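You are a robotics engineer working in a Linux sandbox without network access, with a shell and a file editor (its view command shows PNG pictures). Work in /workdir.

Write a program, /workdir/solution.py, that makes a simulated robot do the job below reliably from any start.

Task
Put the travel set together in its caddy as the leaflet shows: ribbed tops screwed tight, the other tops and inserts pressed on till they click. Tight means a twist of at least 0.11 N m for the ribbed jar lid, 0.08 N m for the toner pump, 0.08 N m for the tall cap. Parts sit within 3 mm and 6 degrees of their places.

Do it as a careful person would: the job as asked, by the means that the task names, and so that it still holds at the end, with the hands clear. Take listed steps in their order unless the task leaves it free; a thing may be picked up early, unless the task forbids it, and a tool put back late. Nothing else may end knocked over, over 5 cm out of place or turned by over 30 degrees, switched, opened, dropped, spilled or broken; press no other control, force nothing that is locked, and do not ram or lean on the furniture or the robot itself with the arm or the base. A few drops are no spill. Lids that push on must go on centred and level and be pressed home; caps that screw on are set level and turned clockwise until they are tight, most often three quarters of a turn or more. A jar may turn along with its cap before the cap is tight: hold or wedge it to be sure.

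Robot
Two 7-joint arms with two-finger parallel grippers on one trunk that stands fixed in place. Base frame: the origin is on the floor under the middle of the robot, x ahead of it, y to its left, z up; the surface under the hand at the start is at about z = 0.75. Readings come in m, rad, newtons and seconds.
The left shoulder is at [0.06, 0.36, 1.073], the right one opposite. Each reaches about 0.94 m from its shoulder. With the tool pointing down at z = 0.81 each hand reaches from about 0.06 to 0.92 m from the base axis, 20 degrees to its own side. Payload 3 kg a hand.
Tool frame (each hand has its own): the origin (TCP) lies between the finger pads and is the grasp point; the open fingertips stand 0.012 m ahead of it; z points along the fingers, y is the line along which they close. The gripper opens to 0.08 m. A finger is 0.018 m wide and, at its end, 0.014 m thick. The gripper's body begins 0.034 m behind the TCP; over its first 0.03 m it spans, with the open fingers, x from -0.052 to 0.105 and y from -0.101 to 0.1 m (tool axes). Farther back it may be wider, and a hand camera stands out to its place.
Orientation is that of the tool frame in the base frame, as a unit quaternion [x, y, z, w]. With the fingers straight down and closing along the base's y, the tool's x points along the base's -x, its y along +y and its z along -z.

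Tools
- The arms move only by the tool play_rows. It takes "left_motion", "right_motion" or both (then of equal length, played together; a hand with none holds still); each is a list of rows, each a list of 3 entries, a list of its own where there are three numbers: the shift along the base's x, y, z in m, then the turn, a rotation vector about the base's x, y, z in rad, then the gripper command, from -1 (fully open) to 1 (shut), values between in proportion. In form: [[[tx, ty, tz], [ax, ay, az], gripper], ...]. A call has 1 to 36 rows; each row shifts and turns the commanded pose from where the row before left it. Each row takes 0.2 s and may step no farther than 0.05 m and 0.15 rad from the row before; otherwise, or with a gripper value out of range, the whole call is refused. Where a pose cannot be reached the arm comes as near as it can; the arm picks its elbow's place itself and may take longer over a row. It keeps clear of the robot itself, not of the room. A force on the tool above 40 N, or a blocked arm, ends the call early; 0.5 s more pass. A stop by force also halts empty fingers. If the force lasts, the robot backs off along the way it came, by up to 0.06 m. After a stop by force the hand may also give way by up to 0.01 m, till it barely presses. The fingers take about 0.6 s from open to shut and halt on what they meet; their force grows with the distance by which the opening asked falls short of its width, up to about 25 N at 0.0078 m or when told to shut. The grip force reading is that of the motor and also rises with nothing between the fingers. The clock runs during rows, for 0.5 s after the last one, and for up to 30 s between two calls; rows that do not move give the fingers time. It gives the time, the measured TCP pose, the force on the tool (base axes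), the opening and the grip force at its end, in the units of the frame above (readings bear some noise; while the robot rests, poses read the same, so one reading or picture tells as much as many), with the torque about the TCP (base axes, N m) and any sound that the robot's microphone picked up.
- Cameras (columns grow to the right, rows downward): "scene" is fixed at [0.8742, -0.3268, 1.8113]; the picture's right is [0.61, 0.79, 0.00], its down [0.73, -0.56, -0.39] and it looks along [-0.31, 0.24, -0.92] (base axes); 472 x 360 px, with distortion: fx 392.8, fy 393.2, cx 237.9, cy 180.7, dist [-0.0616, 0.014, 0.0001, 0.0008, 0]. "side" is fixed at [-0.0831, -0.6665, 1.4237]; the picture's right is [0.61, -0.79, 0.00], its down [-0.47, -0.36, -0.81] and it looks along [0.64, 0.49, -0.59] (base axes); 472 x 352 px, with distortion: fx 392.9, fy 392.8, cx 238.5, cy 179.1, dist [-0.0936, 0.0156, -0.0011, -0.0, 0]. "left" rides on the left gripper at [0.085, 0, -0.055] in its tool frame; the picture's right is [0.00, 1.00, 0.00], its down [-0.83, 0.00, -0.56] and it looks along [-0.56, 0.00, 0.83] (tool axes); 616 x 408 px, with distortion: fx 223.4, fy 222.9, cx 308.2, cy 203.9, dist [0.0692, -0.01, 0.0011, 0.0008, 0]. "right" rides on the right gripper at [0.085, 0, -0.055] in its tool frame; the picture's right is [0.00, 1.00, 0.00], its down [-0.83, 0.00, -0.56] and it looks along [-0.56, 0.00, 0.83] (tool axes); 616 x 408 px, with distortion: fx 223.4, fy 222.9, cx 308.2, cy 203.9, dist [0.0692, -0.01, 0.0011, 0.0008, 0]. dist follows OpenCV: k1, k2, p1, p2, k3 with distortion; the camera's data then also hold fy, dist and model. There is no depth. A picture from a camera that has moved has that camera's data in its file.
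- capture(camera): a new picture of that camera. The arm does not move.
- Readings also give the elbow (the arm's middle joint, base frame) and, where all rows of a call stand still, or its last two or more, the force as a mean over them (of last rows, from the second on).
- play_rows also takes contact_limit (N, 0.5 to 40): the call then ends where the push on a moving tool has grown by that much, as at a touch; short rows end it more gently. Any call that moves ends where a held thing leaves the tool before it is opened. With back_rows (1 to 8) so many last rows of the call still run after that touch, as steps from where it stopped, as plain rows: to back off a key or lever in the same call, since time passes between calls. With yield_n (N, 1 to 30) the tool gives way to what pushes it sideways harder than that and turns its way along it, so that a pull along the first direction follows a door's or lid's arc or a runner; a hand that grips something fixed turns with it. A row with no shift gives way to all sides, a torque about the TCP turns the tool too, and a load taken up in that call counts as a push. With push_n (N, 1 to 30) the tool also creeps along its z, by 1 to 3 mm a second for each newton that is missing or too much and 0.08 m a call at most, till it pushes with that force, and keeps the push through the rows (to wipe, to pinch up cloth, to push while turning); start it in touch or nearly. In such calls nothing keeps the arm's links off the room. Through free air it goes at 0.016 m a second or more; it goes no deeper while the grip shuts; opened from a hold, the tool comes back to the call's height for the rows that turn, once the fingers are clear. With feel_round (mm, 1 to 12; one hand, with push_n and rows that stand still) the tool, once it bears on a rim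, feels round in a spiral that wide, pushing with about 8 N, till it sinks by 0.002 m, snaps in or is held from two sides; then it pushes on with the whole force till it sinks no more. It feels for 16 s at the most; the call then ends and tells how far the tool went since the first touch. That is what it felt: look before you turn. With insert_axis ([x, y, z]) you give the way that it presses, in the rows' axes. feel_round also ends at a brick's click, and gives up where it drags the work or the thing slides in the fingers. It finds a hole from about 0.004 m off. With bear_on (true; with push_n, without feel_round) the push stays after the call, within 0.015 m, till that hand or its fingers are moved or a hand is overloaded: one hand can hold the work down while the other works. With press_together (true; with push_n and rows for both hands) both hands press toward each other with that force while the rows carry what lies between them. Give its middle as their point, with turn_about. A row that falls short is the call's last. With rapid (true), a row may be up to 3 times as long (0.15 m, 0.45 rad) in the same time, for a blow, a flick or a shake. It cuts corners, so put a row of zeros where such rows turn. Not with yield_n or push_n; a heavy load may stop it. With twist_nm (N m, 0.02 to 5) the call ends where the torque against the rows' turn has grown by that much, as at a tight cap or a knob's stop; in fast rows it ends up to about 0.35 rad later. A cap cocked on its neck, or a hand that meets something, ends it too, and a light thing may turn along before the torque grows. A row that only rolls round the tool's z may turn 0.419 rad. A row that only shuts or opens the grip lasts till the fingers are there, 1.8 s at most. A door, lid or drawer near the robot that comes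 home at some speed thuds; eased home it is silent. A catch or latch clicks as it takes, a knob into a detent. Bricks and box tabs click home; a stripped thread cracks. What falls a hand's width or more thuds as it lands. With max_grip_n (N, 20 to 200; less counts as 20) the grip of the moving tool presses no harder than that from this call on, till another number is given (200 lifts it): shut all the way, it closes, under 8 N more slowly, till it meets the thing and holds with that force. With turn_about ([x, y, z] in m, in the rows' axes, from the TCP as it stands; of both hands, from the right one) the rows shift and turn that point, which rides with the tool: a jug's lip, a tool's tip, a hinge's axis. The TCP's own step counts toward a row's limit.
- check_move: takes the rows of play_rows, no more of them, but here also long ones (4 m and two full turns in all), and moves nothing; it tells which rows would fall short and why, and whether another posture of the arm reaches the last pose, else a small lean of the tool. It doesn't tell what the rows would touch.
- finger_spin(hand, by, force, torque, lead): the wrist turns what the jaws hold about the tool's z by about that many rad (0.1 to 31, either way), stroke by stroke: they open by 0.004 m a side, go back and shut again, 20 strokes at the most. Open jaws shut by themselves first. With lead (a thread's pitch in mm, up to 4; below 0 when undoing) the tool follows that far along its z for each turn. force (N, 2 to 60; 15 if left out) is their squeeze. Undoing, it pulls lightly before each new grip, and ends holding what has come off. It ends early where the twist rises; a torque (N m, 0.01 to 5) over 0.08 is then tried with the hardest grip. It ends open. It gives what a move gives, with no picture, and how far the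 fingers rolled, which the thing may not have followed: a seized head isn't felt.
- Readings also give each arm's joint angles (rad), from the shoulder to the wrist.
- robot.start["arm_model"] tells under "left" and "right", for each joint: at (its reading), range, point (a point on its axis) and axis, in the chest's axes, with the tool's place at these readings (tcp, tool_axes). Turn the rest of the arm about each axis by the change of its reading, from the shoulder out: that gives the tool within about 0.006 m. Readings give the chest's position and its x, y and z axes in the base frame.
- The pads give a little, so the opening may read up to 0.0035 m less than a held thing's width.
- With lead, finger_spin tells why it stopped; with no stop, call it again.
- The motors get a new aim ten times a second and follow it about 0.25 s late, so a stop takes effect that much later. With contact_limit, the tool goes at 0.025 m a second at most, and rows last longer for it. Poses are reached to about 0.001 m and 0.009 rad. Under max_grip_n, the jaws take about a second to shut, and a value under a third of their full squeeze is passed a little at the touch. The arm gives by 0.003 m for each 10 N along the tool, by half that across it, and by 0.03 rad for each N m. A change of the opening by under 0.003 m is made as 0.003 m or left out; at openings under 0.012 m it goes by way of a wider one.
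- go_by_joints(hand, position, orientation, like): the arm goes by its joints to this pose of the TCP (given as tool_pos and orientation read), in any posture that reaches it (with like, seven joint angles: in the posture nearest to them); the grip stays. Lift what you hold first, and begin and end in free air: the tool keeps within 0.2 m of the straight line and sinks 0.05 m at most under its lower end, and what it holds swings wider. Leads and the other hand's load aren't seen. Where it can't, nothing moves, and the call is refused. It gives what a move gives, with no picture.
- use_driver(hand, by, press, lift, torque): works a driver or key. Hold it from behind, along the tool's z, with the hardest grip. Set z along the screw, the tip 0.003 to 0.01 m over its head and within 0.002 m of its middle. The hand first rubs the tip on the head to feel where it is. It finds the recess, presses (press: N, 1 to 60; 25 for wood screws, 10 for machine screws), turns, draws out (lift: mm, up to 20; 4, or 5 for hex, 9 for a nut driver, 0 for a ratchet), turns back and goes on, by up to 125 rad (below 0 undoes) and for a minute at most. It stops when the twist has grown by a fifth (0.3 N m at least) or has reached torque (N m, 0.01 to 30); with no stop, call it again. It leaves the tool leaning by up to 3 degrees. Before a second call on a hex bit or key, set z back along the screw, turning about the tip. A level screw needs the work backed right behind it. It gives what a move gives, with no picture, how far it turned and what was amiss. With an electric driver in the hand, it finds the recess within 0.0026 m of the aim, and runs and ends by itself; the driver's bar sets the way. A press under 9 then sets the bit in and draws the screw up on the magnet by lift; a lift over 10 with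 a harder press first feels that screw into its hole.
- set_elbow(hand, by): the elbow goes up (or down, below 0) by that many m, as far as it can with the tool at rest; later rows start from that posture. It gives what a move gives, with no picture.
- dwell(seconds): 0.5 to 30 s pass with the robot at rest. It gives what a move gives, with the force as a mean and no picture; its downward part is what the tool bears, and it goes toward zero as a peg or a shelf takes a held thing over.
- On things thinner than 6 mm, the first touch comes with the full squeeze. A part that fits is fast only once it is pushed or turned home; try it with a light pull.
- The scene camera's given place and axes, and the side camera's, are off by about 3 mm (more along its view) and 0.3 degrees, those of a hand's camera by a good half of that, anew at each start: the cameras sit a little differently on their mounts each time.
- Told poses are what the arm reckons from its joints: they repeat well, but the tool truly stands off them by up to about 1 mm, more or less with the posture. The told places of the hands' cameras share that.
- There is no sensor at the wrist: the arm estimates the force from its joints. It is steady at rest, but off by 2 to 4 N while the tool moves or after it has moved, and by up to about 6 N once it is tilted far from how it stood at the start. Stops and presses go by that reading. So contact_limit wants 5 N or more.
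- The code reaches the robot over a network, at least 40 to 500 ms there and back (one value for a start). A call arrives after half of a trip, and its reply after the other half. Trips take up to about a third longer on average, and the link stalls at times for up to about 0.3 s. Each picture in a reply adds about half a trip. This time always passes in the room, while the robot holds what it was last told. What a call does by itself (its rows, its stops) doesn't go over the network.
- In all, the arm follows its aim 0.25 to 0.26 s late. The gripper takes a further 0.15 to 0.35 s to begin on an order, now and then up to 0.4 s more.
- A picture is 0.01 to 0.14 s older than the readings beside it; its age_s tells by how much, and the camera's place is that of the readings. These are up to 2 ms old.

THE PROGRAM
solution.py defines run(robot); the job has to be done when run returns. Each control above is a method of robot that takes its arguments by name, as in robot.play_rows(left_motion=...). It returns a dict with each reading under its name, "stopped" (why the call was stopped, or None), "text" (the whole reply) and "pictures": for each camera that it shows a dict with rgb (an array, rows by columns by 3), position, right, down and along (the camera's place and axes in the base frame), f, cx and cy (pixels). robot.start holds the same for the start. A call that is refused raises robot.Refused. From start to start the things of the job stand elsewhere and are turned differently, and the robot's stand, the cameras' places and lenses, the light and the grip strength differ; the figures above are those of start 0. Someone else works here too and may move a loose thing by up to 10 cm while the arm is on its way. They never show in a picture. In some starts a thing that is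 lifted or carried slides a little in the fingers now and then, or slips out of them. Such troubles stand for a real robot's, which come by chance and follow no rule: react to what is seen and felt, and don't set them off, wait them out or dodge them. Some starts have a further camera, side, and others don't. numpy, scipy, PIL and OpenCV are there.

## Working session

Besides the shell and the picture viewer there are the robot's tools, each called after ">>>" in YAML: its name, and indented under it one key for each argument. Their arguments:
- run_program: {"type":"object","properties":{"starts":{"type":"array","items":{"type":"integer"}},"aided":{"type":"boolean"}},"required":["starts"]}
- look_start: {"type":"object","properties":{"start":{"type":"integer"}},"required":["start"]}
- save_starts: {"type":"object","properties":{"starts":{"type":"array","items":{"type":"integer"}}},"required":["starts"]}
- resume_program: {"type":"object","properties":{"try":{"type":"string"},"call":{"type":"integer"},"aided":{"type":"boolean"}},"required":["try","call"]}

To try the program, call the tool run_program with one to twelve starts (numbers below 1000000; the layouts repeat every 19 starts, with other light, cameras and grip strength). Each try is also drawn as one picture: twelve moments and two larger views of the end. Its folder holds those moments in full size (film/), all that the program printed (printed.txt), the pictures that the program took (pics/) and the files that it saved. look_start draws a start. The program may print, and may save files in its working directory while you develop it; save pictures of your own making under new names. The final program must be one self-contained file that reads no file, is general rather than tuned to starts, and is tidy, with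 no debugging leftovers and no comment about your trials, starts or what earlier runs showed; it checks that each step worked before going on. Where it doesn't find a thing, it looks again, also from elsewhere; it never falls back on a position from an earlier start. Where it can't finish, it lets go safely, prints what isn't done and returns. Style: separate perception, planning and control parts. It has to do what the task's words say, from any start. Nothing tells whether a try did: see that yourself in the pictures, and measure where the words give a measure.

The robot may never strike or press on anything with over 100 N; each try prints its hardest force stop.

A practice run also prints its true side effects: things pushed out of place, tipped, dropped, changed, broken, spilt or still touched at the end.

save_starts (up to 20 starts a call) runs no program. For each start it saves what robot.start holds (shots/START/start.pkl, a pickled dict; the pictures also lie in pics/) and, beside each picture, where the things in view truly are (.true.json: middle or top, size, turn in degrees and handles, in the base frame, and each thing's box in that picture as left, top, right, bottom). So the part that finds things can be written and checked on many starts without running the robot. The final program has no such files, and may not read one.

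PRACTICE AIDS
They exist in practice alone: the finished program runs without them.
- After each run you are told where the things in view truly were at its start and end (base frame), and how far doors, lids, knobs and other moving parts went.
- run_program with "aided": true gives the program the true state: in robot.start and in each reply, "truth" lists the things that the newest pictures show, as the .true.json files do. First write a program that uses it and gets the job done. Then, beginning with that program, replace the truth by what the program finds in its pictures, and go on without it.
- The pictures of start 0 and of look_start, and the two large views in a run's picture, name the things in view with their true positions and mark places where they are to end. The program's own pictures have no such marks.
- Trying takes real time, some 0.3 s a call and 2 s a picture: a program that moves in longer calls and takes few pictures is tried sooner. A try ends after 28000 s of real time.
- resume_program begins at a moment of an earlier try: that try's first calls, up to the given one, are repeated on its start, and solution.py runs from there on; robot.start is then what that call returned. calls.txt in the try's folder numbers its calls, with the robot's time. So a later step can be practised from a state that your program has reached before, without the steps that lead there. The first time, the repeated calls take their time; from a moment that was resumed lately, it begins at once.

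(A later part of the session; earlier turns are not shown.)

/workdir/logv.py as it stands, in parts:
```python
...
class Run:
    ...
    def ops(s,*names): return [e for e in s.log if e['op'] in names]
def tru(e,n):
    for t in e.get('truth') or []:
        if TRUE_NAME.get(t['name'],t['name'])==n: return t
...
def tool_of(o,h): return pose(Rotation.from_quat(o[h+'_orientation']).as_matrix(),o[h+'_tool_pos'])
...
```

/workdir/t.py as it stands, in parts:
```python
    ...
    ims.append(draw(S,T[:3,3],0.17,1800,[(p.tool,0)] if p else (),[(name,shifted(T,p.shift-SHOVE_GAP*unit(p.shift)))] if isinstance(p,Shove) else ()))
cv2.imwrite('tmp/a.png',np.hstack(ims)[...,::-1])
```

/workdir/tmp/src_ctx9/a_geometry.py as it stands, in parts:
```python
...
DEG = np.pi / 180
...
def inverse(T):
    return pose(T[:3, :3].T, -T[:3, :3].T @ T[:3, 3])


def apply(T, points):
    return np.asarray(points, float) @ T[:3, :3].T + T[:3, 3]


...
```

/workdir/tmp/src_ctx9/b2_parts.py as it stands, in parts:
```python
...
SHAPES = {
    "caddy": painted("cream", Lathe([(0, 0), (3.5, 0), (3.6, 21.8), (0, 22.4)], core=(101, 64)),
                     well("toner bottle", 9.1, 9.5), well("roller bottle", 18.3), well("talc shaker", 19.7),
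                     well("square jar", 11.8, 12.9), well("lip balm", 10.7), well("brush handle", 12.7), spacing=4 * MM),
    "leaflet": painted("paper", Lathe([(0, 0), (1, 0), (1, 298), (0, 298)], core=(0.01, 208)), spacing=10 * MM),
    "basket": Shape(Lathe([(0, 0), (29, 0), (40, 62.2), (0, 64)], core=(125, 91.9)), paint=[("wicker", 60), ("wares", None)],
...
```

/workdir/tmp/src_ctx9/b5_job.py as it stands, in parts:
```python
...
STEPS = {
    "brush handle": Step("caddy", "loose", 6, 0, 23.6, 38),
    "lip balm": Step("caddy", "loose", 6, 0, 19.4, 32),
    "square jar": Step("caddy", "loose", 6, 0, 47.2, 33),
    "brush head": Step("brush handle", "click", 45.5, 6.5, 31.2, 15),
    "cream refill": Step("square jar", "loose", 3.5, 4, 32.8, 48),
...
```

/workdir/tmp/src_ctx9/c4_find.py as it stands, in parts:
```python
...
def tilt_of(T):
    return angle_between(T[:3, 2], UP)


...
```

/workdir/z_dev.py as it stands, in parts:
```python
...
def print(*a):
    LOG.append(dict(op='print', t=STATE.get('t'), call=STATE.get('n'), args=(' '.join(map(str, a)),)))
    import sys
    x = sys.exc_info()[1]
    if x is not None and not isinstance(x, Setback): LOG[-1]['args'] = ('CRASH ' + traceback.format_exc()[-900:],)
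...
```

>>> run_program:
  starts: [3,13,42,43,44,46,50,52,53,47,55,39]
  aided: true

```text
start 3: the program ran to its end; ended at 2112 s after 1167 calls; force stops 2, the hardest at 50 N; side effects: ts pump on the floor; picture: runs/033_start3/film.png
truly, at the start (base frame, m): travel caddy middle [0.49, -0.116, 0.762], turned 117.0 degrees; square jar middle [0.484, 0.093, 0.776], turned 155.0 degrees; cream refill middle [0.435, 0.169, 0.779], turned 167.0 degrees; toner bottle middle [0.609, 0.207, 0.798], turned 175.0 degrees; lip balm middle [0.503, 0.194, 0.781], turned -37.0 degrees; roller bottle middle [0.583, 0.15, 0.788], turned -90.0 degrees; roller ball middle [0.46, -0.269, 0.766], turned 12.0 degrees; talc shaker middle [0.577, -0.288, 0.789], turned 24.0 degrees; brush handle middle [0.544, -0.358, 0.783], turned 49.0 degrees; ribbed jar lid middle [0.415, 0.073, 0.767], turned -90.0 degrees; toner pump middle [0.526, 0.269, 0.769], turned 20.0 degrees; pump button middle [0.41, 0.21, 0.763], turned -90.0 degrees; narrow cover middle [0.637, 0.089, 0.764], turned -99.0 degrees; balm cap middle [0.483, 0.286, 0.767], turned 89.0 degrees; ball holder middle [0.563, 0.099, 0.766], turned 82.0 degrees; tall cap middle [0.395, -0.427, 0.774], turned -29.0 degrees
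truly, at the end (base frame, m): travel caddy middle [0.449, -0.016, 0.762], turned 83.0 degrees; square jar middle [0.474, -0.089, 0.776], turned 82.0 degrees; cream refill middle [0.474, -0.089, 0.783], turned 113.0 degrees; toner bottle middle [0.407, -0.08, 0.798], turned 173.0 degrees; lip balm middle [0.483, -0.02, 0.781], turned -108.0 degrees; roller bottle middle [0.415, -0.012, 0.788], turned 76.0 degrees; roller ball middle [0.416, -0.012, 0.833], turned 1.0 degrees; talc shaker middle [0.424, 0.055, 0.789], turned -49.0 degrees; brush handle middle [0.491, 0.047, 0.783], turned 83.0 degrees; ribbed jar lid middle [0.474, -0.089, 0.8], turned 125.0 degrees; toner pump middle [0.478, 0.638, 0.013], turned 158.0 degrees; pump button middle [0.417, 0.274, 0.763], turned -94.0 degrees; narrow cover middle [0.637, 0.089, 0.764], turned -99.0 degrees; balm cap middle [0.483, -0.02, 0.8], turned 14.0 degrees; ball holder middle [0.415, -0.012, 0.823], turned -58.0 degrees; tall cap middle [0.415, -0.012, 0.831], turned 179.0 degrees
t=2112 cpu=267 setbacks=41 Not done: toner pump, pump button, narrow cover.

start 13: the program ran to its end; ended at 1390 s after 943 calls; force stops 0; side effects: none; picture: runs/033_start13/film.png
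truly, at the start (base frame, m): travel caddy middle [0.359, -0.069, 0.762], turned -92.0 degrees; square jar middle [0.367, 0.14, 0.776], turned -173.0 degrees; cream refill middle [0.321, 0.213, 0.779], turned 71.0 degrees; toner bottle middle [0.428, 0.121, 0.798], turned -91.0 degrees; lip balm middle [0.249, 0.166, 0.781], turned 170.0 degrees; roller bottle middle [0.406, 0.263, 0.788], turned -169.0 degrees; roller ball middle [0.251, -0.239, 0.766], turned 48.0 degrees; talc shaker middle [0.417, -0.309, 0.789], turned 142.0 degrees; brush handle middle [0.459, -0.185, 0.762], turned -177.0 degrees; ribbed jar lid middle [0.263, 0.094, 0.767], turned 52.0 degrees; toner pump middle [0.463, 0.299, 0.763], turned -152.0 degrees; pump button middle [0.299, 0.279, 0.763], turned 123.0 degrees; narrow cover middle [0.26, 0.3, 0.768], turned -92.0 degrees; balm cap middle [0.355, 0.309, 0.767], turned -113.0 degrees; ball holder middle [0.449, 0.193, 0.766], turned -104.0 degrees; tall cap middle [0.282, -0.375, 0.774], turned 28.0 degrees
truly, at the end (base frame, m): travel caddy middle [0.358, -0.07, 0.762], turned -94.0 degrees; square jar middle [0.328, 0.0, 0.776], turned 84.0 degrees; cream refill middle [0.329, 0.0, 0.783], turned 87.0 degrees; toner bottle middle [0.396, -0.005, 0.798], turned -95.0 degrees; lip balm middle [0.324, -0.068, 0.781], turned 165.0 degrees; roller bottle middle [0.392, -0.073, 0.788], turned 144.0 degrees; roller ball middle [0.251, -0.239, 0.766], turned 49.0 degrees; talc shaker middle [0.387, -0.14, 0.789], turned 158.0 degrees; brush handle middle [0.32, -0.137, 0.783], turned 24.0 degrees; ribbed jar lid middle [0.328, 0.0, 0.8], turned -61.0 degrees; toner pump middle [0.396, -0.005, 0.815], turned 76.0 degrees; pump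 button middle [0.299, 0.279, 0.763], turned 123.0 degrees; narrow cover middle [0.26, 0.3, 0.768], turned -92.0 degrees; balm cap middle [0.324, -0.068, 0.8], turned -67.0 degrees; ball holder middle [0.392, -0.073, 0.823], turned -156.0 degrees; tall cap middle [0.282, -0.375, 0.774], turned 28.0 degrees
t=1390 cpu=129 setbacks=174 Not done: roller ball, pump button, tall cap, narrow cover.

start 42: the program ran to its end; ended at 1131 s after 572 calls; force stops 0; side effects: none; picture: runs/033_start42/film.png
truly, at the start (base frame, m): travel caddy middle [0.627, -0.022, 0.762], turned -91.0 degrees; square jar middle [0.578, 0.125, 0.776], turned -84.0 degrees; cream refill middle [0.615, 0.306, 0.779], turned 85.0 degrees; toner bottle middle [0.674, 0.101, 0.786], turned -92.0 degrees; lip balm middle [0.639, 0.26, 0.781], turned 169.0 degrees; roller bottle middle [0.712, 0.245, 0.788], turned 110.0 degrees; roller ball middle [0.529, -0.298, 0.766], turned 88.0 degrees; talc shaker middle [0.699, -0.232, 0.789], turned -173.0 degrees; brush handle middle [0.529, -0.147, 0.762], turned 54.0 degrees; ribbed jar lid middle [0.531, 0.227, 0.767], turned 96.0 degrees; toner pump middle [0.721, 0.356, 0.769], turned 132.0 degrees; pump button middle [0.543, 0.281, 0.763], turned -176.0 degrees; narrow cover middle [0.506, 0.393, 0.768], turned -102.0 degrees; balm cap middle [0.622, 0.385, 0.767], turned 154.0 degrees; ball holder middle [0.566, 0.338, 0.766], turned 179.0 degrees; tall cap middle [0.493, -0.166, 0.773], turned -143.0 degrees
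truly, at the end (base frame, m): travel caddy middle [0.629, -0.022, 0.762], turned -94.0 degrees; square jar middle [0.599, 0.048, 0.776], turned -94.0 degrees; cream refill middle [0.599, 0.048, 0.783], turned 36.0 degrees; toner bottle middle [0.668, 0.043, 0.798], turned -95.0 degrees; lip balm middle [0.595, -0.019, 0.781], turned 126.0 degrees; roller bottle middle [0.663, -0.025, 0.788], turned -94.0 degrees; roller ball middle [0.663, -0.025, 0.833], turned 19.0 degrees; talc shaker middle [0.658, -0.092, 0.789], turned -155.0 degrees; brush handle middle [0.59, -0.087, 0.783], turned 157.0 degrees; ribbed jar lid middle [0.599, 0.048, 0.8], turned 3.0 degrees; toner pump middle [0.668, 0.043, 0.815], turned 180.0 degrees; pump button middle [0.668, 0.043, 0.857], turned 132.0 degrees; narrow cover middle [0.668, 0.043, 0.857], turned -107.0 degrees; balm cap middle [0.595, -0.019, 0.8], turned 94.0 degrees; ball holder middle [0.663, -0.025, 0.823], turned -37.0 degrees; tall cap middle [0.663, -0.025, 0.831], turned -155.0 degrees
t=1130 cpu=78 setbacks=1 The travel set is complete.

start 43: the program ran to its end; ended at 1049 s after 541 calls; force stops 0; side effects: none; picture: runs/033_start43/film.png
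truly, at the start (base frame, m): travel caddy middle [0.603, -0.186, 0.762], turned -73.0 degrees; square jar middle [0.607, 0.009, 0.776], turned 76.0 degrees; cream refill middle [0.547, 0.092, 0.779], turned -168.0 degrees; toner bottle middle [0.709, 0.067, 0.798], turned 163.0 degrees; lip balm middle [0.694, 0.17, 0.781], turned 88.0 degrees; roller bottle middle [0.585, 0.178, 0.788], turned -36.0 degrees; roller ball middle [0.53, -0.341, 0.766], turned 145.0 degrees; talc shaker middle [0.497, -0.413, 0.789], turned -120.0 degrees; brush handle middle [0.55, -0.499, 0.783], turned -163.0 degrees; ribbed jar lid middle [0.515, 0.023, 0.767], turned -90.0 degrees; toner pump middle [0.714, 0.22, 0.769], turned 78.0 degrees; pump button middle [0.649, 0.159, 0.763], turned -59.0 degrees; narrow cover middle [0.477, 0.202, 0.768], turned 75.0 degrees; balm cap middle [0.665, 0.248, 0.767], turned 151.0 degrees; ball holder middle [0.595, 0.1, 0.766], turned -90.0 degrees; tall cap middle [0.687, -0.493, 0.774], turned -108.0 degrees
truly, at the end (base frame, m): travel caddy middle [0.604, -0.187, 0.762], turned -75.0 degrees; square jar middle [0.553, -0.13, 0.776], turned 104.0 degrees; cream refill middle [0.553, -0.13, 0.783], turned 150.0 degrees; toner bottle middle [0.62, -0.112, 0.798], turned -162.0 degrees; lip balm middle [0.571, -0.196, 0.781], turned 90.0 degrees; roller bottle middle [0.638, -0.178, 0.788], turned -178.0 degrees; roller ball middle [0.637, -0.178, 0.833], turned 59.0 degrees; talc shaker middle [0.655, -0.243, 0.789], turned -130.0 degrees; brush handle middle [0.589, -0.261, 0.783], turned -125.0 degrees; ribbed jar lid middle [0.553, -0.13, 0.8], turned 165.0 degrees; toner pump middle [0.62, -0.112, 0.815], turned -14.0 degrees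; pump button middle [0.62, -0.112, 0.857], turned -100.0 degrees; narrow cover middle [0.62, -0.112, 0.857], turned 59.0 degrees; balm cap middle [0.571, -0.196, 0.8], turned 148.0 degrees; ball holder middle [0.638, -0.178, 0.823], turned 138.0 degrees; tall cap middle [0.638, -0.178, 0.831], turned 104.0 degrees
t=1049 cpu=69 setbacks=1 The travel set is complete.

start 44: the program ran to its end; ended at 5244 s after 3401 calls; force stops 0; side effects: none; picture: runs/033_start44/film.png
truly, at the start (base frame, m): travel caddy middle [0.494, -0.01, 0.762], turned -83.0 degrees; square jar middle [0.5, 0.215, 0.776], turned -8.0 degrees; cream refill middle [0.502, 0.151, 0.779], turned 23.0 degrees; toner bottle middle [0.575, 0.19, 0.798], turned -92.0 degrees; lip balm middle [0.568, 0.331, 0.781], turned -17.0 degrees; roller bottle middle [0.562, 0.242, 0.788], turned 97.0 degrees; roller ball middle [0.53, -0.352, 0.766], turned -17.0 degrees; talc shaker middle [0.549, -0.13, 0.783], turned 12.0 degrees; brush handle middle [0.609, -0.154, 0.777], turned 173.0 degrees; ribbed jar lid middle [0.403, 0.162, 0.767], turned -152.0 degrees; toner pump middle [0.501, 0.422, 0.763], turned -55.0 degrees; pump button middle [0.609, 0.322, 0.763], turned 116.0 degrees; narrow cover middle [0.636, 0.387, 0.763], turned 85.0 degrees; balm cap middle [0.619, 0.121, 0.761], turned -131.0 degrees; ball holder middle [0.514, 0.318, 0.766], turned 77.0 degrees; tall cap middle [0.392, -0.194, 0.774], turned -52.0 degrees
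truly, at the end (base frame, m): travel caddy middle [0.495, -0.014, 0.762], turned -86.0 degrees; square jar middle [0.456, 0.052, 0.776], turned 3.0 degrees; cream refill middle [0.457, 0.052, 0.783], turned 1.0 degrees; toner bottle middle [0.524, 0.057, 0.798], turned -85.0 degrees; lip balm middle [0.461, -0.016, 0.781], turned -62.0 degrees; roller bottle middle [0.529, -0.011, 0.788], turned -64.0 degrees; roller ball middle [0.529, -0.012, 0.833], turned -45.0 degrees; talc shaker middle [0.534, -0.08, 0.789], turned 19.0 degrees; brush handle middle [0.467, -0.084, 0.783], turned -152.0 degrees; ribbed jar lid middle [0.456, 0.052, 0.8], turned 116.0 degrees; toner pump middle [0.524, 0.057, 0.815], turned -89.0 degrees; pump button middle [0.524, 0.057, 0.857], turned 60.0 degrees; narrow cover middle [0.529, 0.236, 0.768], turned 75.0 degrees; balm cap middle [0.461, -0.016, 0.8], turned -166.0 degrees; ball holder middle [0.529, -0.011, 0.823], turned -68.0 degrees; tall cap middle [0.529, -0.011, 0.831], turned 126.0 degrees
t=5244 cpu=267 setbacks=42 Not done: narrow cover.

start 46: the program ran to its end; ended at 5920 s after 3637 calls; force stops 0; side effects: none; picture: runs/033_start46/film.png
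truly, at the start (base frame, m): travel caddy middle [0.548, -0.129, 0.762], turned -91.0 degrees; square jar middle [0.487, 0.053, 0.776], turned 111.0 degrees; cream refill middle [0.398, 0.17, 0.779], turned -158.0 degrees; toner bottle middle [0.567, 0.085, 0.798], turned -88.0 degrees; lip balm middle [0.548, 0.194, 0.781], turned 152.0 degrees; roller bottle middle [0.466, 0.167, 0.788], turned 113.0 degrees; roller ball middle [0.473, -0.304, 0.766], turned -14.0 degrees; talc shaker middle [0.459, -0.455, 0.789], turned 121.0 degrees; brush handle middle [0.517, -0.272, 0.783], turned 107.0 degrees; ribbed jar lid middle [0.4, 0.079, 0.767], turned -88.0 degrees; toner pump middle [0.569, 0.328, 0.763], turned 71.0 degrees; pump button middle [0.407, 0.224, 0.763], turned -143.0 degrees; narrow cover middle [0.424, 0.329, 0.763], turned 2.0 degrees; balm cap middle [0.512, 0.272, 0.767], turned 44.0 degrees; ball holder middle [0.565, 0.014, 0.76], turned -6.0 degrees; tall cap middle [0.535, -0.353, 0.774], turned 82.0 degrees
truly, at the end (base frame, m): travel caddy middle [0.553, -0.131, 0.762], turned -93.0 degrees; square jar middle [0.521, -0.062, 0.776], turned 175.0 degrees; cream refill middle [0.521, -0.062, 0.783], turned 151.0 degrees; toner bottle middle [0.591, -0.066, 0.798], turned -93.0 degrees; lip balm middle [0.52, -0.13, 0.781], turned 131.0 degrees; roller bottle middle [0.587, -0.133, 0.788], turned -6.0 degrees; roller ball middle [0.587, -0.133, 0.833], turned -24.0 degrees; talc shaker middle [0.583, -0.2, 0.789], turned 127.0 degrees; brush handle middle [0.516, -0.197, 0.783], turned 122.0 degrees; ribbed jar lid middle [0.521, -0.062, 0.8], turned 150.0 degrees; toner pump middle [0.591, -0.066, 0.815], turned 142.0 degrees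; pump button middle [0.591, -0.066, 0.857], turned -164.0 degrees; narrow cover middle [0.373, -0.123, 0.762], turned -41.0 degrees; balm cap middle [0.52, -0.13, 0.8], turned 95.0 degrees; ball holder middle [0.587, -0.133, 0.823], turned -82.0 degrees; tall cap middle [0.587, -0.133, 0.831], turned -34.0 degrees
t=5920 cpu=203 setbacks=40 Not done: narrow cover.

start 50: the program ran to its end; ended at 2186 s after 1091 calls; force stops 0; side effects: none; picture: runs/033_start50/film.png
truly, at the start (base frame, m): travel caddy middle [0.63, 0.067, 0.762], turned 169.0 degrees; square jar middle [0.621, 0.205, 0.776], turned -70.0 degrees; cream refill middle [0.548, 0.315, 0.779], turned -154.0 degrees; toner bottle middle [0.712, 0.193, 0.798], turned -22.0 degrees; lip balm middle [0.664, 0.377, 0.781], turned -146.0 degrees; roller bottle middle [0.741, 0.318, 0.778], turned 60.0 degrees; roller ball middle [0.63, -0.308, 0.766], turned 160.0 degrees; talc shaker middle [0.49, -0.302, 0.789], turned 162.0 degrees; brush handle middle [0.635, -0.216, 0.783], turned -162.0 degrees; ribbed jar lid middle [0.494, 0.211, 0.767], turned -148.0 degrees; toner pump middle [0.716, 0.412, 0.763], turned -150.0 degrees; pump button middle [0.623, 0.265, 0.763], turned -153.0 degrees; narrow cover middle [0.491, 0.433, 0.768], turned -51.0 degrees; balm cap middle [0.658, 0.448, 0.767], turned -142.0 degrees; ball holder middle [0.635, 0.318, 0.766], turned -64.0 degrees; tall cap middle [0.566, -0.1, 0.768], turned -1.0 degrees
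truly, at the end (base frame, m): travel caddy middle [0.63, 0.066, 0.762], turned 169.0 degrees; square jar middle [0.625, 0.237, 0.776], turned 30.0 degrees; cream refill middle [0.548, 0.315, 0.779], turned -154.0 degrees; toner bottle middle [0.69, 0.018, 0.798], turned -11.0 degrees; lip balm middle [0.636, 0.099, 0.781], turned 173.0 degrees; roller bottle middle [0.623, 0.032, 0.788], turned -46.0 degrees; roller ball middle [0.624, 0.032, 0.833], turned 69.0 degrees; talc shaker middle [0.557, 0.046, 0.789], turned 171.0 degrees; brush handle middle [0.57, 0.112, 0.783], turned -124.0 degrees; ribbed jar lid middle [0.494, 0.211, 0.767], turned -148.0 degrees; toner pump middle [0.69, 0.018, 0.815], turned -159.0 degrees; pump button middle [0.69, 0.018, 0.857], turned -134.0 degrees; narrow cover middle [0.69, 0.018, 0.857], turned -43.0 degrees; balm cap middle [0.636, 0.099, 0.8], turned 122.0 degrees; ball holder middle [0.623, 0.032, 0.823], turned 146.0 degrees; tall cap middle [0.623, 0.032, 0.831], turned -176.0 degrees
t=2186 cpu=246 setbacks=5 Not done: square jar, cream refill, jar lid.

start 52: the program ran to its end; ended at 963 s after 545 calls; force stops 0; side effects: none; picture: runs/033_start52/film.png
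truly, at the start (base frame, m): travel caddy middle [0.596, -0.121, 0.762], turned -89.0 degrees; square jar middle [0.558, 0.211, 0.776], turned -58.0 degrees; cream refill middle [0.473, 0.154, 0.779], turned 52.0 degrees; toner bottle middle [0.543, 0.101, 0.798], turned -137.0 degrees; lip balm middle [0.629, 0.204, 0.781], turned 178.0 degrees; roller bottle middle [0.613, 0.13, 0.788], turned 154.0 degrees; roller ball middle [0.647, -0.259, 0.76], turned -171.0 degrees; talc shaker middle [0.464, -0.425, 0.789], turned -101.0 degrees; brush handle middle [0.653, -0.415, 0.783], turned 54.0 degrees; ribbed jar lid middle [0.461, 0.087, 0.767], turned -94.0 degrees; toner pump middle [0.423, 0.214, 0.769], turned -127.0 degrees; pump button middle [0.456, 0.024, 0.757], turned 142.0 degrees; narrow cover middle [0.446, 0.301, 0.768], turned 63.0 degrees; balm cap middle [0.583, 0.288, 0.767], turned 130.0 degrees; ball holder middle [0.63, 0.022, 0.763], turned 125.0 degrees; tall cap middle [0.441, -0.34, 0.774], turned 80.0 degrees
truly, at the end (base frame, m): travel caddy middle [0.595, -0.122, 0.762], turned -90.0 degrees; square jar middle [0.561, -0.055, 0.776], turned -89.0 degrees; cream refill middle [0.56, -0.055, 0.783], turned 26.0 degrees; toner bottle middle [0.629, -0.053, 0.798], turned -180.0 degrees; lip balm middle [0.561, -0.121, 0.781], turned 90.0 degrees; roller bottle middle [0.63, -0.122, 0.788], turned 8.0 degrees; roller ball middle [0.63, -0.121, 0.833], turned 86.0 degrees; talc shaker middle [0.63, -0.189, 0.789], turned -104.0 degrees; brush handle middle [0.562, -0.189, 0.783], turned 93.0 degrees; ribbed jar lid middle [0.561, -0.055, 0.8], turned 157.0 degrees; toner pump middle [0.629, -0.053, 0.815], turned -136.0 degrees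; pump button middle [0.629, -0.053, 0.857], turned 125.0 degrees; narrow cover middle [0.629, -0.053, 0.857], turned -14.0 degrees; balm cap middle [0.561, -0.121, 0.8], turned 170.0 degrees; ball holder middle [0.63, -0.122, 0.823], turned -91.0 degrees; tall cap middle [0.63, -0.122, 0.831], turned -143.0 degrees
t=962 cpu=60 setbacks=1 The travel set is complete.

start 53: the program ran to its end; ended at 1753 s after 890 calls; force stops 0; side effects: none; picture: runs/033_start53/film.png
truly, at the start (base frame, m): travel caddy middle [0.644, -0.154, 0.762], turned 170.0 degrees; square jar middle [0.539, 0.154, 0.776], turned 87.0 degrees; cream refill middle [0.552, 0.085, 0.779], turned 46.0 degrees; toner bottle middle [0.618, 0.139, 0.798], turned 127.0 degrees; lip balm middle [0.735, 0.231, 0.781], turned -85.0 degrees; roller bottle middle [0.725, 0.064, 0.788], turned 14.0 degrees; roller ball middle [0.581, -0.445, 0.766], turned 122.0 degrees; talc shaker middle [0.724, -0.379, 0.789], turned -118.0 degrees; brush handle middle [0.595, -0.323, 0.783], turned 150.0 degrees; ribbed jar lid middle [0.555, 0.013, 0.765], turned -79.0 degrees; toner pump middle [0.633, 0.273, 0.769], turned -161.0 degrees; pump button middle [0.698, 0.211, 0.763], turned 80.0 degrees; narrow cover middle [0.571, 0.311, 0.766], turned 51.0 degrees; balm cap middle [0.574, 0.246, 0.767], turned -52.0 degrees; ball holder middle [0.701, 0.01, 0.76], turned -88.0 degrees; tall cap middle [0.536, -0.443, 0.774], turned 2.0 degrees
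truly, at the end (base frame, m): travel caddy middle [0.645, -0.153, 0.762], turned 169.0 degrees; square jar middle [0.718, -0.132, 0.776], turned 74.0 degrees; cream refill middle [0.718, -0.133, 0.783], turned 9.0 degrees; toner bottle middle [0.598, 0.086, 0.798], turned 120.0 degrees; lip balm middle [0.652, -0.12, 0.781], turned -80.0 degrees; roller bottle middle [0.639, -0.187, 0.788], turned -52.0 degrees; roller ball middle [0.639, -0.186, 0.833], turned 60.0 degrees; talc shaker middle [0.572, -0.173, 0.789], turned -72.0 degrees; brush handle middle [0.585, -0.107, 0.783], turned -179.0 degrees; ribbed jar lid middle [0.718, -0.132, 0.8], turned 141.0 degrees; toner pump middle [0.598, 0.086, 0.819], turned 164.0 degrees; pump button middle [0.698, 0.211, 0.763], turned 80.0 degrees; narrow cover middle [0.571, 0.311, 0.766], turned 51.0 degrees; balm cap middle [0.652, -0.12, 0.8], turned -137.0 degrees; ball holder middle [0.639, -0.187, 0.823], turned 121.0 degrees; tall cap middle [0.639, -0.187, 0.831], turned 179.0 degrees
t=1753 cpu=215 setbacks=28 Not done: toner bottle, toner pump, pump button, narrow cover.

start 47: the program ran to its end; ended at 1019 s after 535 calls; force stops 0; side effects: none; picture: runs/033_start47/film.png
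truly, at the start (base frame, m): travel caddy middle [0.553, -0.082, 0.762], turned -100.0 degrees; square jar middle [0.565, 0.183, 0.776], turned 176.0 degrees; cream refill middle [0.544, 0.097, 0.779], turned 144.0 degrees; toner bottle middle [0.641, 0.284, 0.798], turned -77.0 degrees; lip balm middle [0.528, 0.266, 0.781], turned -116.0 degrees; roller bottle middle [0.704, 0.247, 0.768], turned -87.0 degrees; roller ball middle [0.509, -0.23, 0.766], turned 162.0 degrees; talc shaker middle [0.53, -0.287, 0.789], turned -141.0 degrees; brush handle middle [0.607, -0.397, 0.783], turned -87.0 degrees; ribbed jar lid middle [0.435, 0.088, 0.766], turned 96.0 degrees; toner pump middle [0.59, 0.338, 0.769], turned -95.0 degrees; pump button middle [0.577, 0.265, 0.763], turned -3.0 degrees; narrow cover middle [0.414, 0.322, 0.766], turned 166.0 degrees; balm cap middle [0.492, 0.335, 0.767], turned -50.0 degrees; ball holder middle [0.455, 0.256, 0.766], turned -73.0 degrees; tall cap middle [0.436, -0.277, 0.774], turned -63.0 degrees
truly, at the end (base frame, m): travel caddy middle [0.551, -0.083, 0.762], turned -102.0 degrees; square jar middle [0.532, -0.009, 0.776], turned 169.0 degrees; cream refill middle [0.531, -0.009, 0.783], turned 137.0 degrees; toner bottle middle [0.599, -0.022, 0.798], turned -12.0 degrees; lip balm middle [0.519, -0.076, 0.781], turned -137.0 degrees; roller bottle middle [0.585, -0.089, 0.788], turned -44.0 degrees; roller ball middle [0.586, -0.089, 0.833], turned 75.0 degrees; talc shaker middle [0.571, -0.156, 0.789], turned -144.0 degrees; brush handle middle [0.505, -0.142, 0.783], turned -33.0 degrees; ribbed jar lid middle [0.532, -0.009, 0.8], turned 7.0 degrees; toner pump middle [0.599, -0.022, 0.815], turned -115.0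 degrees; pump button middle [0.599, -0.022, 0.857], turned -11.0 degrees; narrow cover middle [0.599, -0.022, 0.857], turned 150.0 degrees; balm cap middle [0.519, -0.076, 0.8], turned -137.0 degrees; ball holder middle [0.585, -0.089, 0.823], turned 120.0 degrees; tall cap middle [0.585, -0.089, 0.831], turned 131.0 degrees
t=1019 cpu=92 setbacks=0 The travel set is complete.

start 55: the program ran to its end; ended at 1075 s after 595 calls; force stops 0; side effects: none; picture: runs/033_start55/film.png
truly, at the start (base frame, m): travel caddy middle [0.491, -0.014, 0.762], turned 156.0 degrees; square jar middle [0.62, 0.191, 0.776], turned 65.0 degrees; cream refill middle [0.547, 0.172, 0.779], turned 151.0 degrees; toner bottle middle [0.477, 0.245, 0.798], turned -136.0 degrees; lip balm middle [0.549, 0.09, 0.76], turned 0.0 degrees; roller bottle middle [0.584, 0.308, 0.788], turned -14.0 degrees; roller ball middle [0.396, -0.315, 0.766], turned -35.0 degrees; talc shaker middle [0.549, -0.327, 0.789], turned 102.0 degrees; brush handle middle [0.464, -0.218, 0.783], turned -155.0 degrees; ribbed jar lid middle [0.415, 0.173, 0.767], turned -90.0 degrees; toner pump middle [0.47, 0.354, 0.769], turned -91.0 degrees; pump button middle [0.389, 0.293, 0.763], turned 43.0 degrees; narrow cover middle [0.366, 0.401, 0.765], turned -2.0 degrees; balm cap middle [0.496, 0.418, 0.76], turned 178.0 degrees; ball holder middle [0.554, 0.233, 0.766], turned -99.0 degrees; tall cap middle [0.53, -0.21, 0.774], turned -54.0 degrees
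truly, at the end (base frame, m): travel caddy middle [0.491, -0.014, 0.762], turned 155.0 degrees; square jar middle [0.567, -0.011, 0.776], turned 60.0 degrees; cream refill middle [0.568, -0.011, 0.783], turned 112.0 degrees; toner bottle middle [0.539, -0.073, 0.798], turned 156.0 degrees; lip balm middle [0.506, 0.018, 0.781], turned 123.0 degrees; roller bottle middle [0.477, -0.045, 0.788], turned -105.0 degrees; roller ball middle [0.478, -0.045, 0.833], turned -94.0 degrees; talc shaker middle [0.414, -0.016, 0.789], turned 165.0 degrees; brush handle middle [0.443, 0.046, 0.783], turned -105.0 degrees; ribbed jar lid middle [0.567, -0.011, 0.8], turned 137.0 degrees; toner pump middle [0.539, -0.073, 0.815], turned -15.0 degrees; pump button middle [0.539, -0.073, 0.857], turned -35.0 degrees; narrow cover middle [0.366, 0.401, 0.765], turned -2.0 degrees; balm cap middle [0.506, 0.018, 0.8], turned 30.0 degrees; ball holder middle [0.477, -0.045, 0.823], turned 132.0 degrees; tall cap middle [0.477, -0.045, 0.831], turned 132.0 degrees
t=1075 cpu=83 setbacks=44 Not done: narrow cover.

start 39: the program ran to its end; ended at 1039 s after 538 calls; force stops 0; side effects: none; picture: runs/033_start39/film.png
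truly, at the start (base frame, m): travel caddy middle [0.501, -0.047, 0.762], turned 22.0 degrees; square jar middle [0.483, 0.141, 0.776], turned 77.0 degrees; cream refill middle [0.472, 0.224, 0.779], turned 63.0 degrees; toner bottle middle [0.586, 0.091, 0.798], turned 170.0 degrees; lip balm middle [0.547, 0.257, 0.781], turned -90.0 degrees; roller bottle middle [0.583, 0.2, 0.788], turned -90.0 degrees; roller ball middle [0.558, -0.379, 0.766], turned -8.0 degrees; talc shaker middle [0.467, -0.221, 0.789], turned 56.0 degrees; brush handle middle [0.471, -0.4, 0.783], turned 49.0 degrees; ribbed jar lid middle [0.415, 0.123, 0.767], turned -90.0 degrees; toner pump middle [0.649, 0.242, 0.763], turned -5.0 degrees; pump button middle [0.397, 0.244, 0.763], turned -65.0 degrees; narrow cover middle [0.441, 0.311, 0.768], turned 35.0 degrees; balm cap middle [0.382, 0.308, 0.767], turned -80.0 degrees; ball holder middle [0.531, 0.206, 0.766], turned -36.0 degrees; tall cap middle [0.573, -0.312, 0.774], turned 7.0 degrees
truly, at the end (base frame, m): travel caddy middle [0.504, -0.048, 0.762], turned 20.0 degrees; square jar middle [0.452, -0.103, 0.776], turned 20.0 degrees; cream refill middle [0.451, -0.103, 0.783], turned 55.0 degrees; toner bottle middle [0.429, -0.04, 0.798], turned 110.0 degrees; lip balm middle [0.516, -0.08, 0.781], turned -111.0 degrees; roller bottle middle [0.492, -0.015, 0.788], turned 90.0 degrees; roller ball middle [0.492, -0.015, 0.833], turned -96.0 degrees; talc shaker middle [0.557, 0.007, 0.789], turned 67.0 degrees; brush handle middle [0.58, -0.056, 0.783], turned 58.0 degrees; ribbed jar lid middle [0.452, -0.103, 0.8], turned 141.0 degrees; toner pump middle [0.429, -0.04, 0.815], turned 7.0 degrees; pump button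 middle [0.429, -0.04, 0.857], turned -128.0 degrees; narrow cover middle [0.429, -0.04, 0.857], turned -24.0 degrees; balm cap middle [0.516, -0.08, 0.8], turned -166.0 degrees; ball holder middle [0.492, -0.015, 0.823], turned 149.0 degrees; tall cap middle [0.492, -0.015, 0.831], turned -162.0 degrees
t=1039 cpu=63 setbacks=2 The travel set is complete.
```

```bash
cd /workdir; python summ.py 33_42 33_43 33_52 33_47 33_39 | cut -c1-1300; python summ.py 33_3 | cut -c1-3500
```

```text
== 33_42 grip 40: 29 plan brush handle:  floor w23 | 43 plan brush handle:  floor w23 | 155 Setback: the wide cover is not quite where it seemed to be. | screw lid True 475/450 z800 | 263 t520 grip_seen roller bottle d=[ 4.5 -0.1  7.3] rot 5.5 | 264 feel roller bottle short 27.3 x13 | 282 t547 grip_seen roller bottle d=[-6.6 -0.2 10.1] rot 8.9 | 287 feel roller bottle short 3.0 x1 | 292 plan toner bottle:  floor w35 | 366 plan toner pump:  floor w3 | 380 plan toner pump:  stand w27 | screw pump True 595/539 z815 | 512 t995 grip_seen tall cap d=[-2.1  0.   0.5] rot 0.0 | screw cap True 775/627 z831
== 33_43 grip 44: 29 found toner pump e=[-1.2 -6.1  0.8] tilt 90/90 | 51 Setback: the roller bottle has been moved. | 51 search ('roller bottle',) | 57 found roller bottle e=[ 0.3 -0.1  0.3] tilt 0/0 | 123 feel cream refill short -2.0 x1 | 148 plan balm cap:  floor w20 | screw lid True 465/451 z800 | 299 t576 grip_seen sifter d=[-0.3  0.  -2.2] rot 0.0 | 324 plan toner pump:  floor w3 | 339 plan toner pump:  stand w27 | REFUSED go_by_joints | screw pump True 635/540 z815 | 493 feel tall cap short 0.8 x3 | screw cap True 565/450 z831
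== 33_52 grip 33: 162 t297 confirm jar lid False: e=[-20.3 -89.5   0.3] tilt 0/0 -> none | 162 Setback: the jar lid has been moved. | 162 search ('jar lid',) | 171 found jar lid e=[-0.8 -0.7 -0.1] tilt 0/0 | screw lid True 465/450 z800 | 226 plan talc shaker: roller ball floor w20 | 312 plan ball holder:  floor w26 | 338 t602 grip_seen ball holder d=[-1.4  0.   1.6] rot 0.0 | 345 plan toner pump:  stand w27 | screw pump True 635/539 z815 | screw cap True 580/451 z831 | 537 click narrow cover True x7
== 33_47 grip 28: 166 t313 grip_seen jar lid d=[-0.5 -0.   2.4] rot 0.0 | screw lid True 465/450 z800 | 218 plan roller bottle:  floor w34 | 233 plan roller bottle:  floor w34 | 286 plan sifter:  floor w32 | 340 plan toner pump:  floor w27 | 355 plan toner pump:  stand w27 | screw pump True 565/539 z815 | 469 feel pump button short -0.0 x3 | screw cap True 565/449 z831
== 33_39 grip 31: 113 feel cream refill short -2.2 x1 | screw lid True 465/450 z800 | 291 plan toner pump:  floor w3 | 295 Setback: the toner pump is not quite where it seemed to be. | 295 plan toner pump:  floor w3 | 309 plan toner pump:  stand w27 | 322 t625 grip_seen toner pump d=[-2.2 -0.   6.7] rot 3.7 | screw pump True 625/541 z815 | 444 heard thud | 444 Setback: the tall cap slipped out of the fingers. | 444 search ('tall cap',) | 450 found tall cap e=[ 0.4 -1.5 -0.6] tilt 90/90 | 450 plan tall cap:  floor w34 | 454 t869 confirm tall cap True: e=[ 0.4 -1.5 -0.6] tilt 90/90 -> e=[ 0.5 -2.6 -0.6] tilt 90/90 | 454 plan tall cap:  floor w34 | 482 feel tall cap short 0.3 x3 | screw cap True 797/450 z831
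== 33_3 grip 44: 113 feel cream refill short -1.8 x1 | screw lid True 465/450 z800 | 218 STOP stopped in row 6 (right hand): the held thing left the tool; the comma | 218 Setback: the talc shaker slipped out of the fingers. | 218 search ('talc shaker',) | 224 found talc shaker e=[ 0.9  0.4 -0.9] tilt 0/0 | 236 feel talc shaker short 21.1 x13 | 255 feel talc shaker short 21.4 x13 | 274 feel talc shaker short 21.2 x13 | 288 Setback: the talc shaker does not go in. | 288 put_aside ('right', 0) | 290 t553 grip_seen talc shaker d=[-40.6   0.  -16.2] rot 62.4 | 303 t578 confirm talc shaker True: e=[  6.3 -51.7  13.6] tilt 0/90 -> e=[-0.6 -5.5  0.1] tilt 90/90 | 303 Setback: the ball holder, roller bottle has been moved. | 303 search ('ball holder',) | 309 found ball holder e=[-1.2 -1.2 -0.3] tilt 0/0 | roller bottle e=[-0.9 -0.4  0.2] tilt 0/0 | 309 plan talc shaker:  floor w38 | 313 t601 confirm talc shaker True: e=[-0.6 -5.5  0.1] tilt 90/90 -> e=[ 0.  -2.4  0.2] tilt 90/90 | 313 Setback: the pump button has been moved. | 313 search ('pump button',) | 321 found pump button e=[-1.1 -0.3  0.3] tilt 0/0 | 321 plan talc shaker:  floor w38 | 348 unseen socket talc shaker | 354 Setback: the left hand did not get through. | 354 put_aside ('left', 0) | 364 Setback: the talc shaker is not quite where it seemed to be. | 364 plan talc shaker:  floor w38 | 374 STOP stopped in row 6 (left hand): the force on the tool passed its limit a | 375 Setback: the left hand did not get through. | 375 put_aside ('left', 0) | 377 t734 grip_seen talc shaker d=[-3.2 -0.1  5.6] rot 1.4 | 385 t747 confirm talc shaker True: e=[-47.7 -24.3  13.6] tilt 0/90 -> e=[-2.8 -5.  -0.1] tilt 90/90 | 385 Setback: the talc shaker is not quite where it seemed to be. | 385 plan talc shaker:  floor w38 | 388 STOP stopped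 in row 4 (left hand): the force on the tool passed its limit a | 389 Setback: the left hand did not get through. | 389 plan talc shaker:  floor w38 | 393 t781 confirm talc shaker True: e=[ 17.2 -11.   -0.1] tilt 90/90 -> e=[-2.3 -5.9 -0.2] tilt 90/90 | 393 Setback: the toner pump, toner bottle has been moved. | 393 search ('toner pump',) | 399 found toner pump e=[-1.3 -0.4  0.1] tilt 90/90 | toner bottle e=[-1.3 -0.3 -0.3] tilt 0/0 | 399 plan talc shaker:  floor w38 | 403 t812 confirm talc shaker False: e=[-64.3 -37.9  -0.2] tilt 90/90 -> none | 403 Setback: the talc shaker has been moved. | 403 search ('talc shaker',) | 409 found talc shaker e=[-1.8 -0.9 -0.2] tilt 90/90 | 409 plan talc shaker:  floor w38 | 422 plan talc shaker:  floor w38 | 426 Setback: the talc shaker is not quite where it seemed to be. | 437 unseen socket roller bottle | 443 Setback: the left hand did not get through. | 443 put_aside ('left', 0) | 461 unseen socket roller bottle | 506 feel ball holder short 0.7 x9 | 520 plan toner pump:  stand w27 | 533 unseen socket toner pump | 537 unseen socket toner pump | 541 unseen socket toner pump | 545 unseen socket toner pump | 545 Setback: the place for the toner pump is not to be seen. | 545 put_aside ('right', 0) | 549 unseen socket toner pump | 553 unseen socket toner pump | 557 unseen socket toner pump | 561 unseen socket toner pump | 561 Setback: the place for the toner pump is not to be seen. | 561 put_aside ('right', 1) | 565 t1100 grip_seen toner pump d=[1.8 0.  1.9] rot 0.0 | 565 unseen socket toner pump | 569 unseen socket toner pump | 573 unseen socket toner pump | 577 unseen socket toner pump | 577 Setback: the place for the toner pump is no
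```

```bash
cd /workdir && python logv.py 33_3 212 240 c | cut -c1-230
```

```text
0 t0 survey [] True (50s)
      212 capture
      213 t440 play r n4 d=[ 52.1 -29.6 -15.2] -> [ 576.9 -288.4  853. ] yaw 150 lean 0.2 F=[-1 -1  3] Mz 0.00 w55.5 g0  
      214 capture
214 t440 confirm talc shaker True: e=[ 0.3 -0.7 -0.3] tilt 0/0 -> e=[-0.2  0.4 -0.1] tilt 0/0
      215 t445 play r n4 d=[ -0.4   1.  -51.9] conta=8-> [ 576.7 -287.1  801.1] yaw 150 lean 0.2 F=[-1 -1  0] Mz -0.03 w55.5 g0  
      216 t446 play r n2 d=[0. 0. 0.] -> [ 576.7 -287.2  801.2] yaw 150 lean 0.2 F=[-1 -1  0] Mz 0.00 w37.0 g43  
      217 t447 play r n2 d=[ 0.  0. 20.] -> [ 576.5 -287.9  821.1] yaw 150 lean 0.2 F=[-1 -2  0] Mz -0.07 w37.5 g0  
217 t447 insert ['right', 'seat']  ERR Slip('the talc shaker slipped out of the fingers') (2s)
217 t447 find_socket ['right', 'seat']  ERR Slip('the talc shaker slipped out of the fingers') (2s)
      218 t449 play r n10 d=[-199.7  190.8   30.8] -> [ 499.3 -213.8  851.9] yaw 172 lean 0.2 F=[ 0 -1  1] Mz -0.14 w0.0 g29 stopped in row 6 (right hand): the held  
218 t449 print Setback: the talc shaker slipped out of the fingers.
218 t449 search ['talc shaker']  (8s)
      219 t453 play r n13 d=[-100.6  -19.9   57.3] -> [ 398.4 -233.8  909.4] yaw 100 lean 20.1 F=[ 0  0 -1] Mz 0.00 w0.0 g29  
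      220 capture
      221 t455 play r n5 d=[103.9  59.2   0. ] -> [ 502.9 -175.3  910. ] yaw 140 lean 19.9 F=[-1  0  0] Mz -0.10 w0.0 g29  
      222 capture
      223 t458 play r n6 d=[-116.1   60.1  -16.3] -> [ 385.9 -114.4  893.2] yaw 140 lean 40.1 F=[-1  2 -1] Mz -0.04 w0.0 g29  
      224 capture
224 t458 find_parts talc shaker e=[ 0.9  0.4 -0.9] tilt 0/0
224 t458 next_move talc shaker -> talc shaker right lean 0 w38 seat cpu 0
      225 t461 play r n10 d=[ 125.  -174.   -25.5] -> [ 511.2 -288.5  868.2] yaw -173 lean 0.1 F=[ 0 -1  2] Mz -0.12 w0.0 g29  
      226 capture
      227 t463 play r n4 d=[ 59.7   7.  -15.2] -> [ 570.8 -280.9  852.5] yaw -173 lean 0.1 F=[ 1 -1  1] Mz -0.01 w56.3 g0  
      228 capture
228 t463 confirm talc shaker True: e=[ 0.9  0.4 -0.9] tilt 0/0 -> e=[-0.4  0.2 -0.2] tilt 0/0
      229 t468 play r n4 d=[ -1.3  -0.4 -51.4] conta=8-> [ 569.5 -281.7  801.1] yaw -173 lean 0.2 F=[ 0 -1  0] Mz 0.00 w56.3 g0  
      230 t470 play r n2 d=[0. 0. 0.] -> [ 569.5 -281.7  801.1] yaw -174 lean 0.2 F=[ 0 -2  1] Mz -0.03 w37.5 g43  
      231 t471 play r n2 d=[ 0.  0. 20.] -> [ 569.  -281.6  821. ] yaw -174 lean 0.2 F=[ 0 -2  0] Mz -0.18 w37.5 g43  
231 t471 insert ['right', 'seat']  ERR Setback('the talc shaker does not go in') (79s)
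      232 t474 play r n9 d=[-192.3  185.    30.9] -> [376.6 -96.7 852.5] yaw -153 lean 0.2 F=[ 0 -2  0] Mz -0.19 w36.7 g43  
      233 capture
      234 t476 play r n4 d=[ 53.6  27.2 -15.1] -> [430.7 -69.8 837.7] yaw -153 lean 0.4 F=[-4 -2  4] Mz -0.05 w36.7 g43  
      235 capture
235 t476 grip_seen talc shaker d=[0. 0. 0.] rot 0.0
235 t476 follow_socket talc shaker True caddy [-0.7 -1.1  0.3] e=[ 0.2 -0.7 -0.8] tilt 
      236 t478 play r n3 d=[ -0.7  -1.  -14.7] -> [429.8 -70.2 822. ] yaw -153 lean 0.3 F=[-1 -2  1] Mz 0.03 w36.7 g43  
236 t478 feel_in short 21.1 tol 5.7 calls 13
      237 t480 play r n15 d=[  0.   -0.1 -22.3] conta=7-> [430.1 -70.6 822. ] yaw -153 lean 0.3 F=[ 0 -2  1] Mz -0.01 w36.7 g43 stopped in row 4 (right hand): the force 
      238 t481 play r n3 d=[0.6 0.4 2. ] -> [430.3 -70.5 823.8] yaw -153 lean 0.3 F=[0 0 0] Mz -0.01 w36.7 g43  
      239 t482 play r n17 d=[  0.1   0.1 -24. ] conta=7-> [430.3 -70.6 822. ] yaw -153 lean 0.3 F=[0 0 1] Mz -0.12 w36.7 g43 stopped in row 3 (right hand): the force 
      240 t484 play r n3 d=[-1.2 -0.4  1.8] -> [429.3 -70.8 823.7] yaw -153 lean 0.3 F=[0 0 0] Mz -0.09 w36.7 g43  
```

```bash
cd /workdir && cat > pic.py <<'EOF'
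"""python pic.py RUN call call ... [k=scale] : sheet of the pictures taken at those calls"""
from logv import *
R=Run(sys.argv[1]); cs=[int(a) for a in sys.argv[2:] if a.isdigit()]; opt=dict(a.split('=') for a in sys.argv[2:] if '=' in a)
ims=[]
for c in cs:
    im=cv2.imread(R.files[c])
    if 'box' in opt: x0,y0,x1,y1=map(int,opt['box'].split(',')); im=im[y0:y1,x0:x1]
    im=cv2.resize(im,None,fx=float(opt.get('k',1)),fy=float(opt.get('k',1)),interpolation=cv2.INTER_CUBIC)
    im=(255*(im/255.)**float(opt.get('g',0.8))).astype(np.uint8); cv2.putText(im,str(c),(5,18),0,0.6,(0,255,255),2); ims.append(im)
n=int(opt.get('n',2)); ims+=[0*ims[0]]*(-len(ims)%n)
cv2.imwrite('tmp/a.png',np.vstack([np.hstack(ims[i:i+n]) for i in range(0,len(ims),n)]))
EOF
python pic.py 33_3 233 235 box=150,100,470,408 k=1.6; python - <<'EOF'
from logv import *
R=Run('33_3')
for e in R.log:
    if e['op']=='call' and e.get('call') in (228,233,235,251,253,270,272,290) and e['name']=='capture': print(e['call'],tru(e['reply'],'talc shaker'), np.round(tool_of(e['reply'],'right')[:3,3]*1000))
EOF
```

```text
Traceback (most recent call last):
  File "<stdin>", line 4, in <module>
  File "/workdir/logv.py", line 26, in tool_of
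    def tool_of(o,h): return pose(Rotation.from_quat(o[h+'_orientation']).as_matrix(),o[h+'_tool_pos'])
                                                     ~^^^^^^^^^^^^^^^^^^
KeyError: 'right_orientation'
```

View /workdir/tmp/a.png

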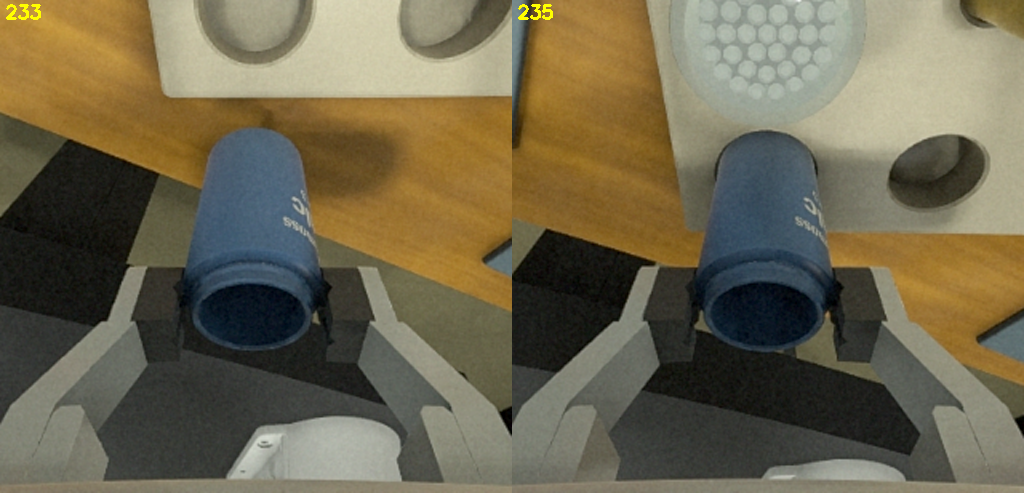

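```bash
cd /workdir && cat > t_slide.py <<'EOF'
"""true pose of the held part in the tool frame against the believed one, at each grip_seen"""
from logv import *
rows=[]
for d in sorted(glob.glob('runs/0[23]*_start*/log.pkl')):
    n=int(d.split('/')[1][:3])
    if n<int(sys.argv[1]): continue
    r='%d_%s'%(n,d.split('/')[1].split('start')[1]); R=Run(r)
    for e in R.ops('grip_seen'):
        name,held,v=e['args']; t=tru(e,name)
        if not t or e.get('result') is None: continue
        tool=v[4]; c=apply(inverse(tool),t['centre']); b0=apply(held,SHAPES[name].middle); b1=apply(e['result'],SHAPES[name].middle)
        tl=[tilt_of(tool@H)/DEG for H in (held,e['result'])]
        if max(np.linalg.norm(c-b0),np.linalg.norm(c-b1))>0.0025 or (name!='roller ball' and abs(tl[1]-t['tilt'])>4):
            print(r,e['call'],name,'before',((c-b0)*1000).round(1),'after',((c-b1)*1000).round(1),'tilt %.0f>%.0f true %d'%(*tl,t['tilt']),'w%.1f/%.1f'%(v[3]*1000,STEPS[name].width*1000))
EOF
python t_slide.py 29 | awk '{k=$1" "$3" "$4; if (c[k]++<5) print}'
```

```text
Traceback (most recent call last):
  File "/workdir/t_slide.py", line 11, in <module>
    tool=v[4]; c=apply(inverse(tool),t['centre']); b0=apply(held,SHAPES[name].middle); b1=apply(e['result'],SHAPES[name].middle)
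         ~^^^
IndexError: list index out of range
```

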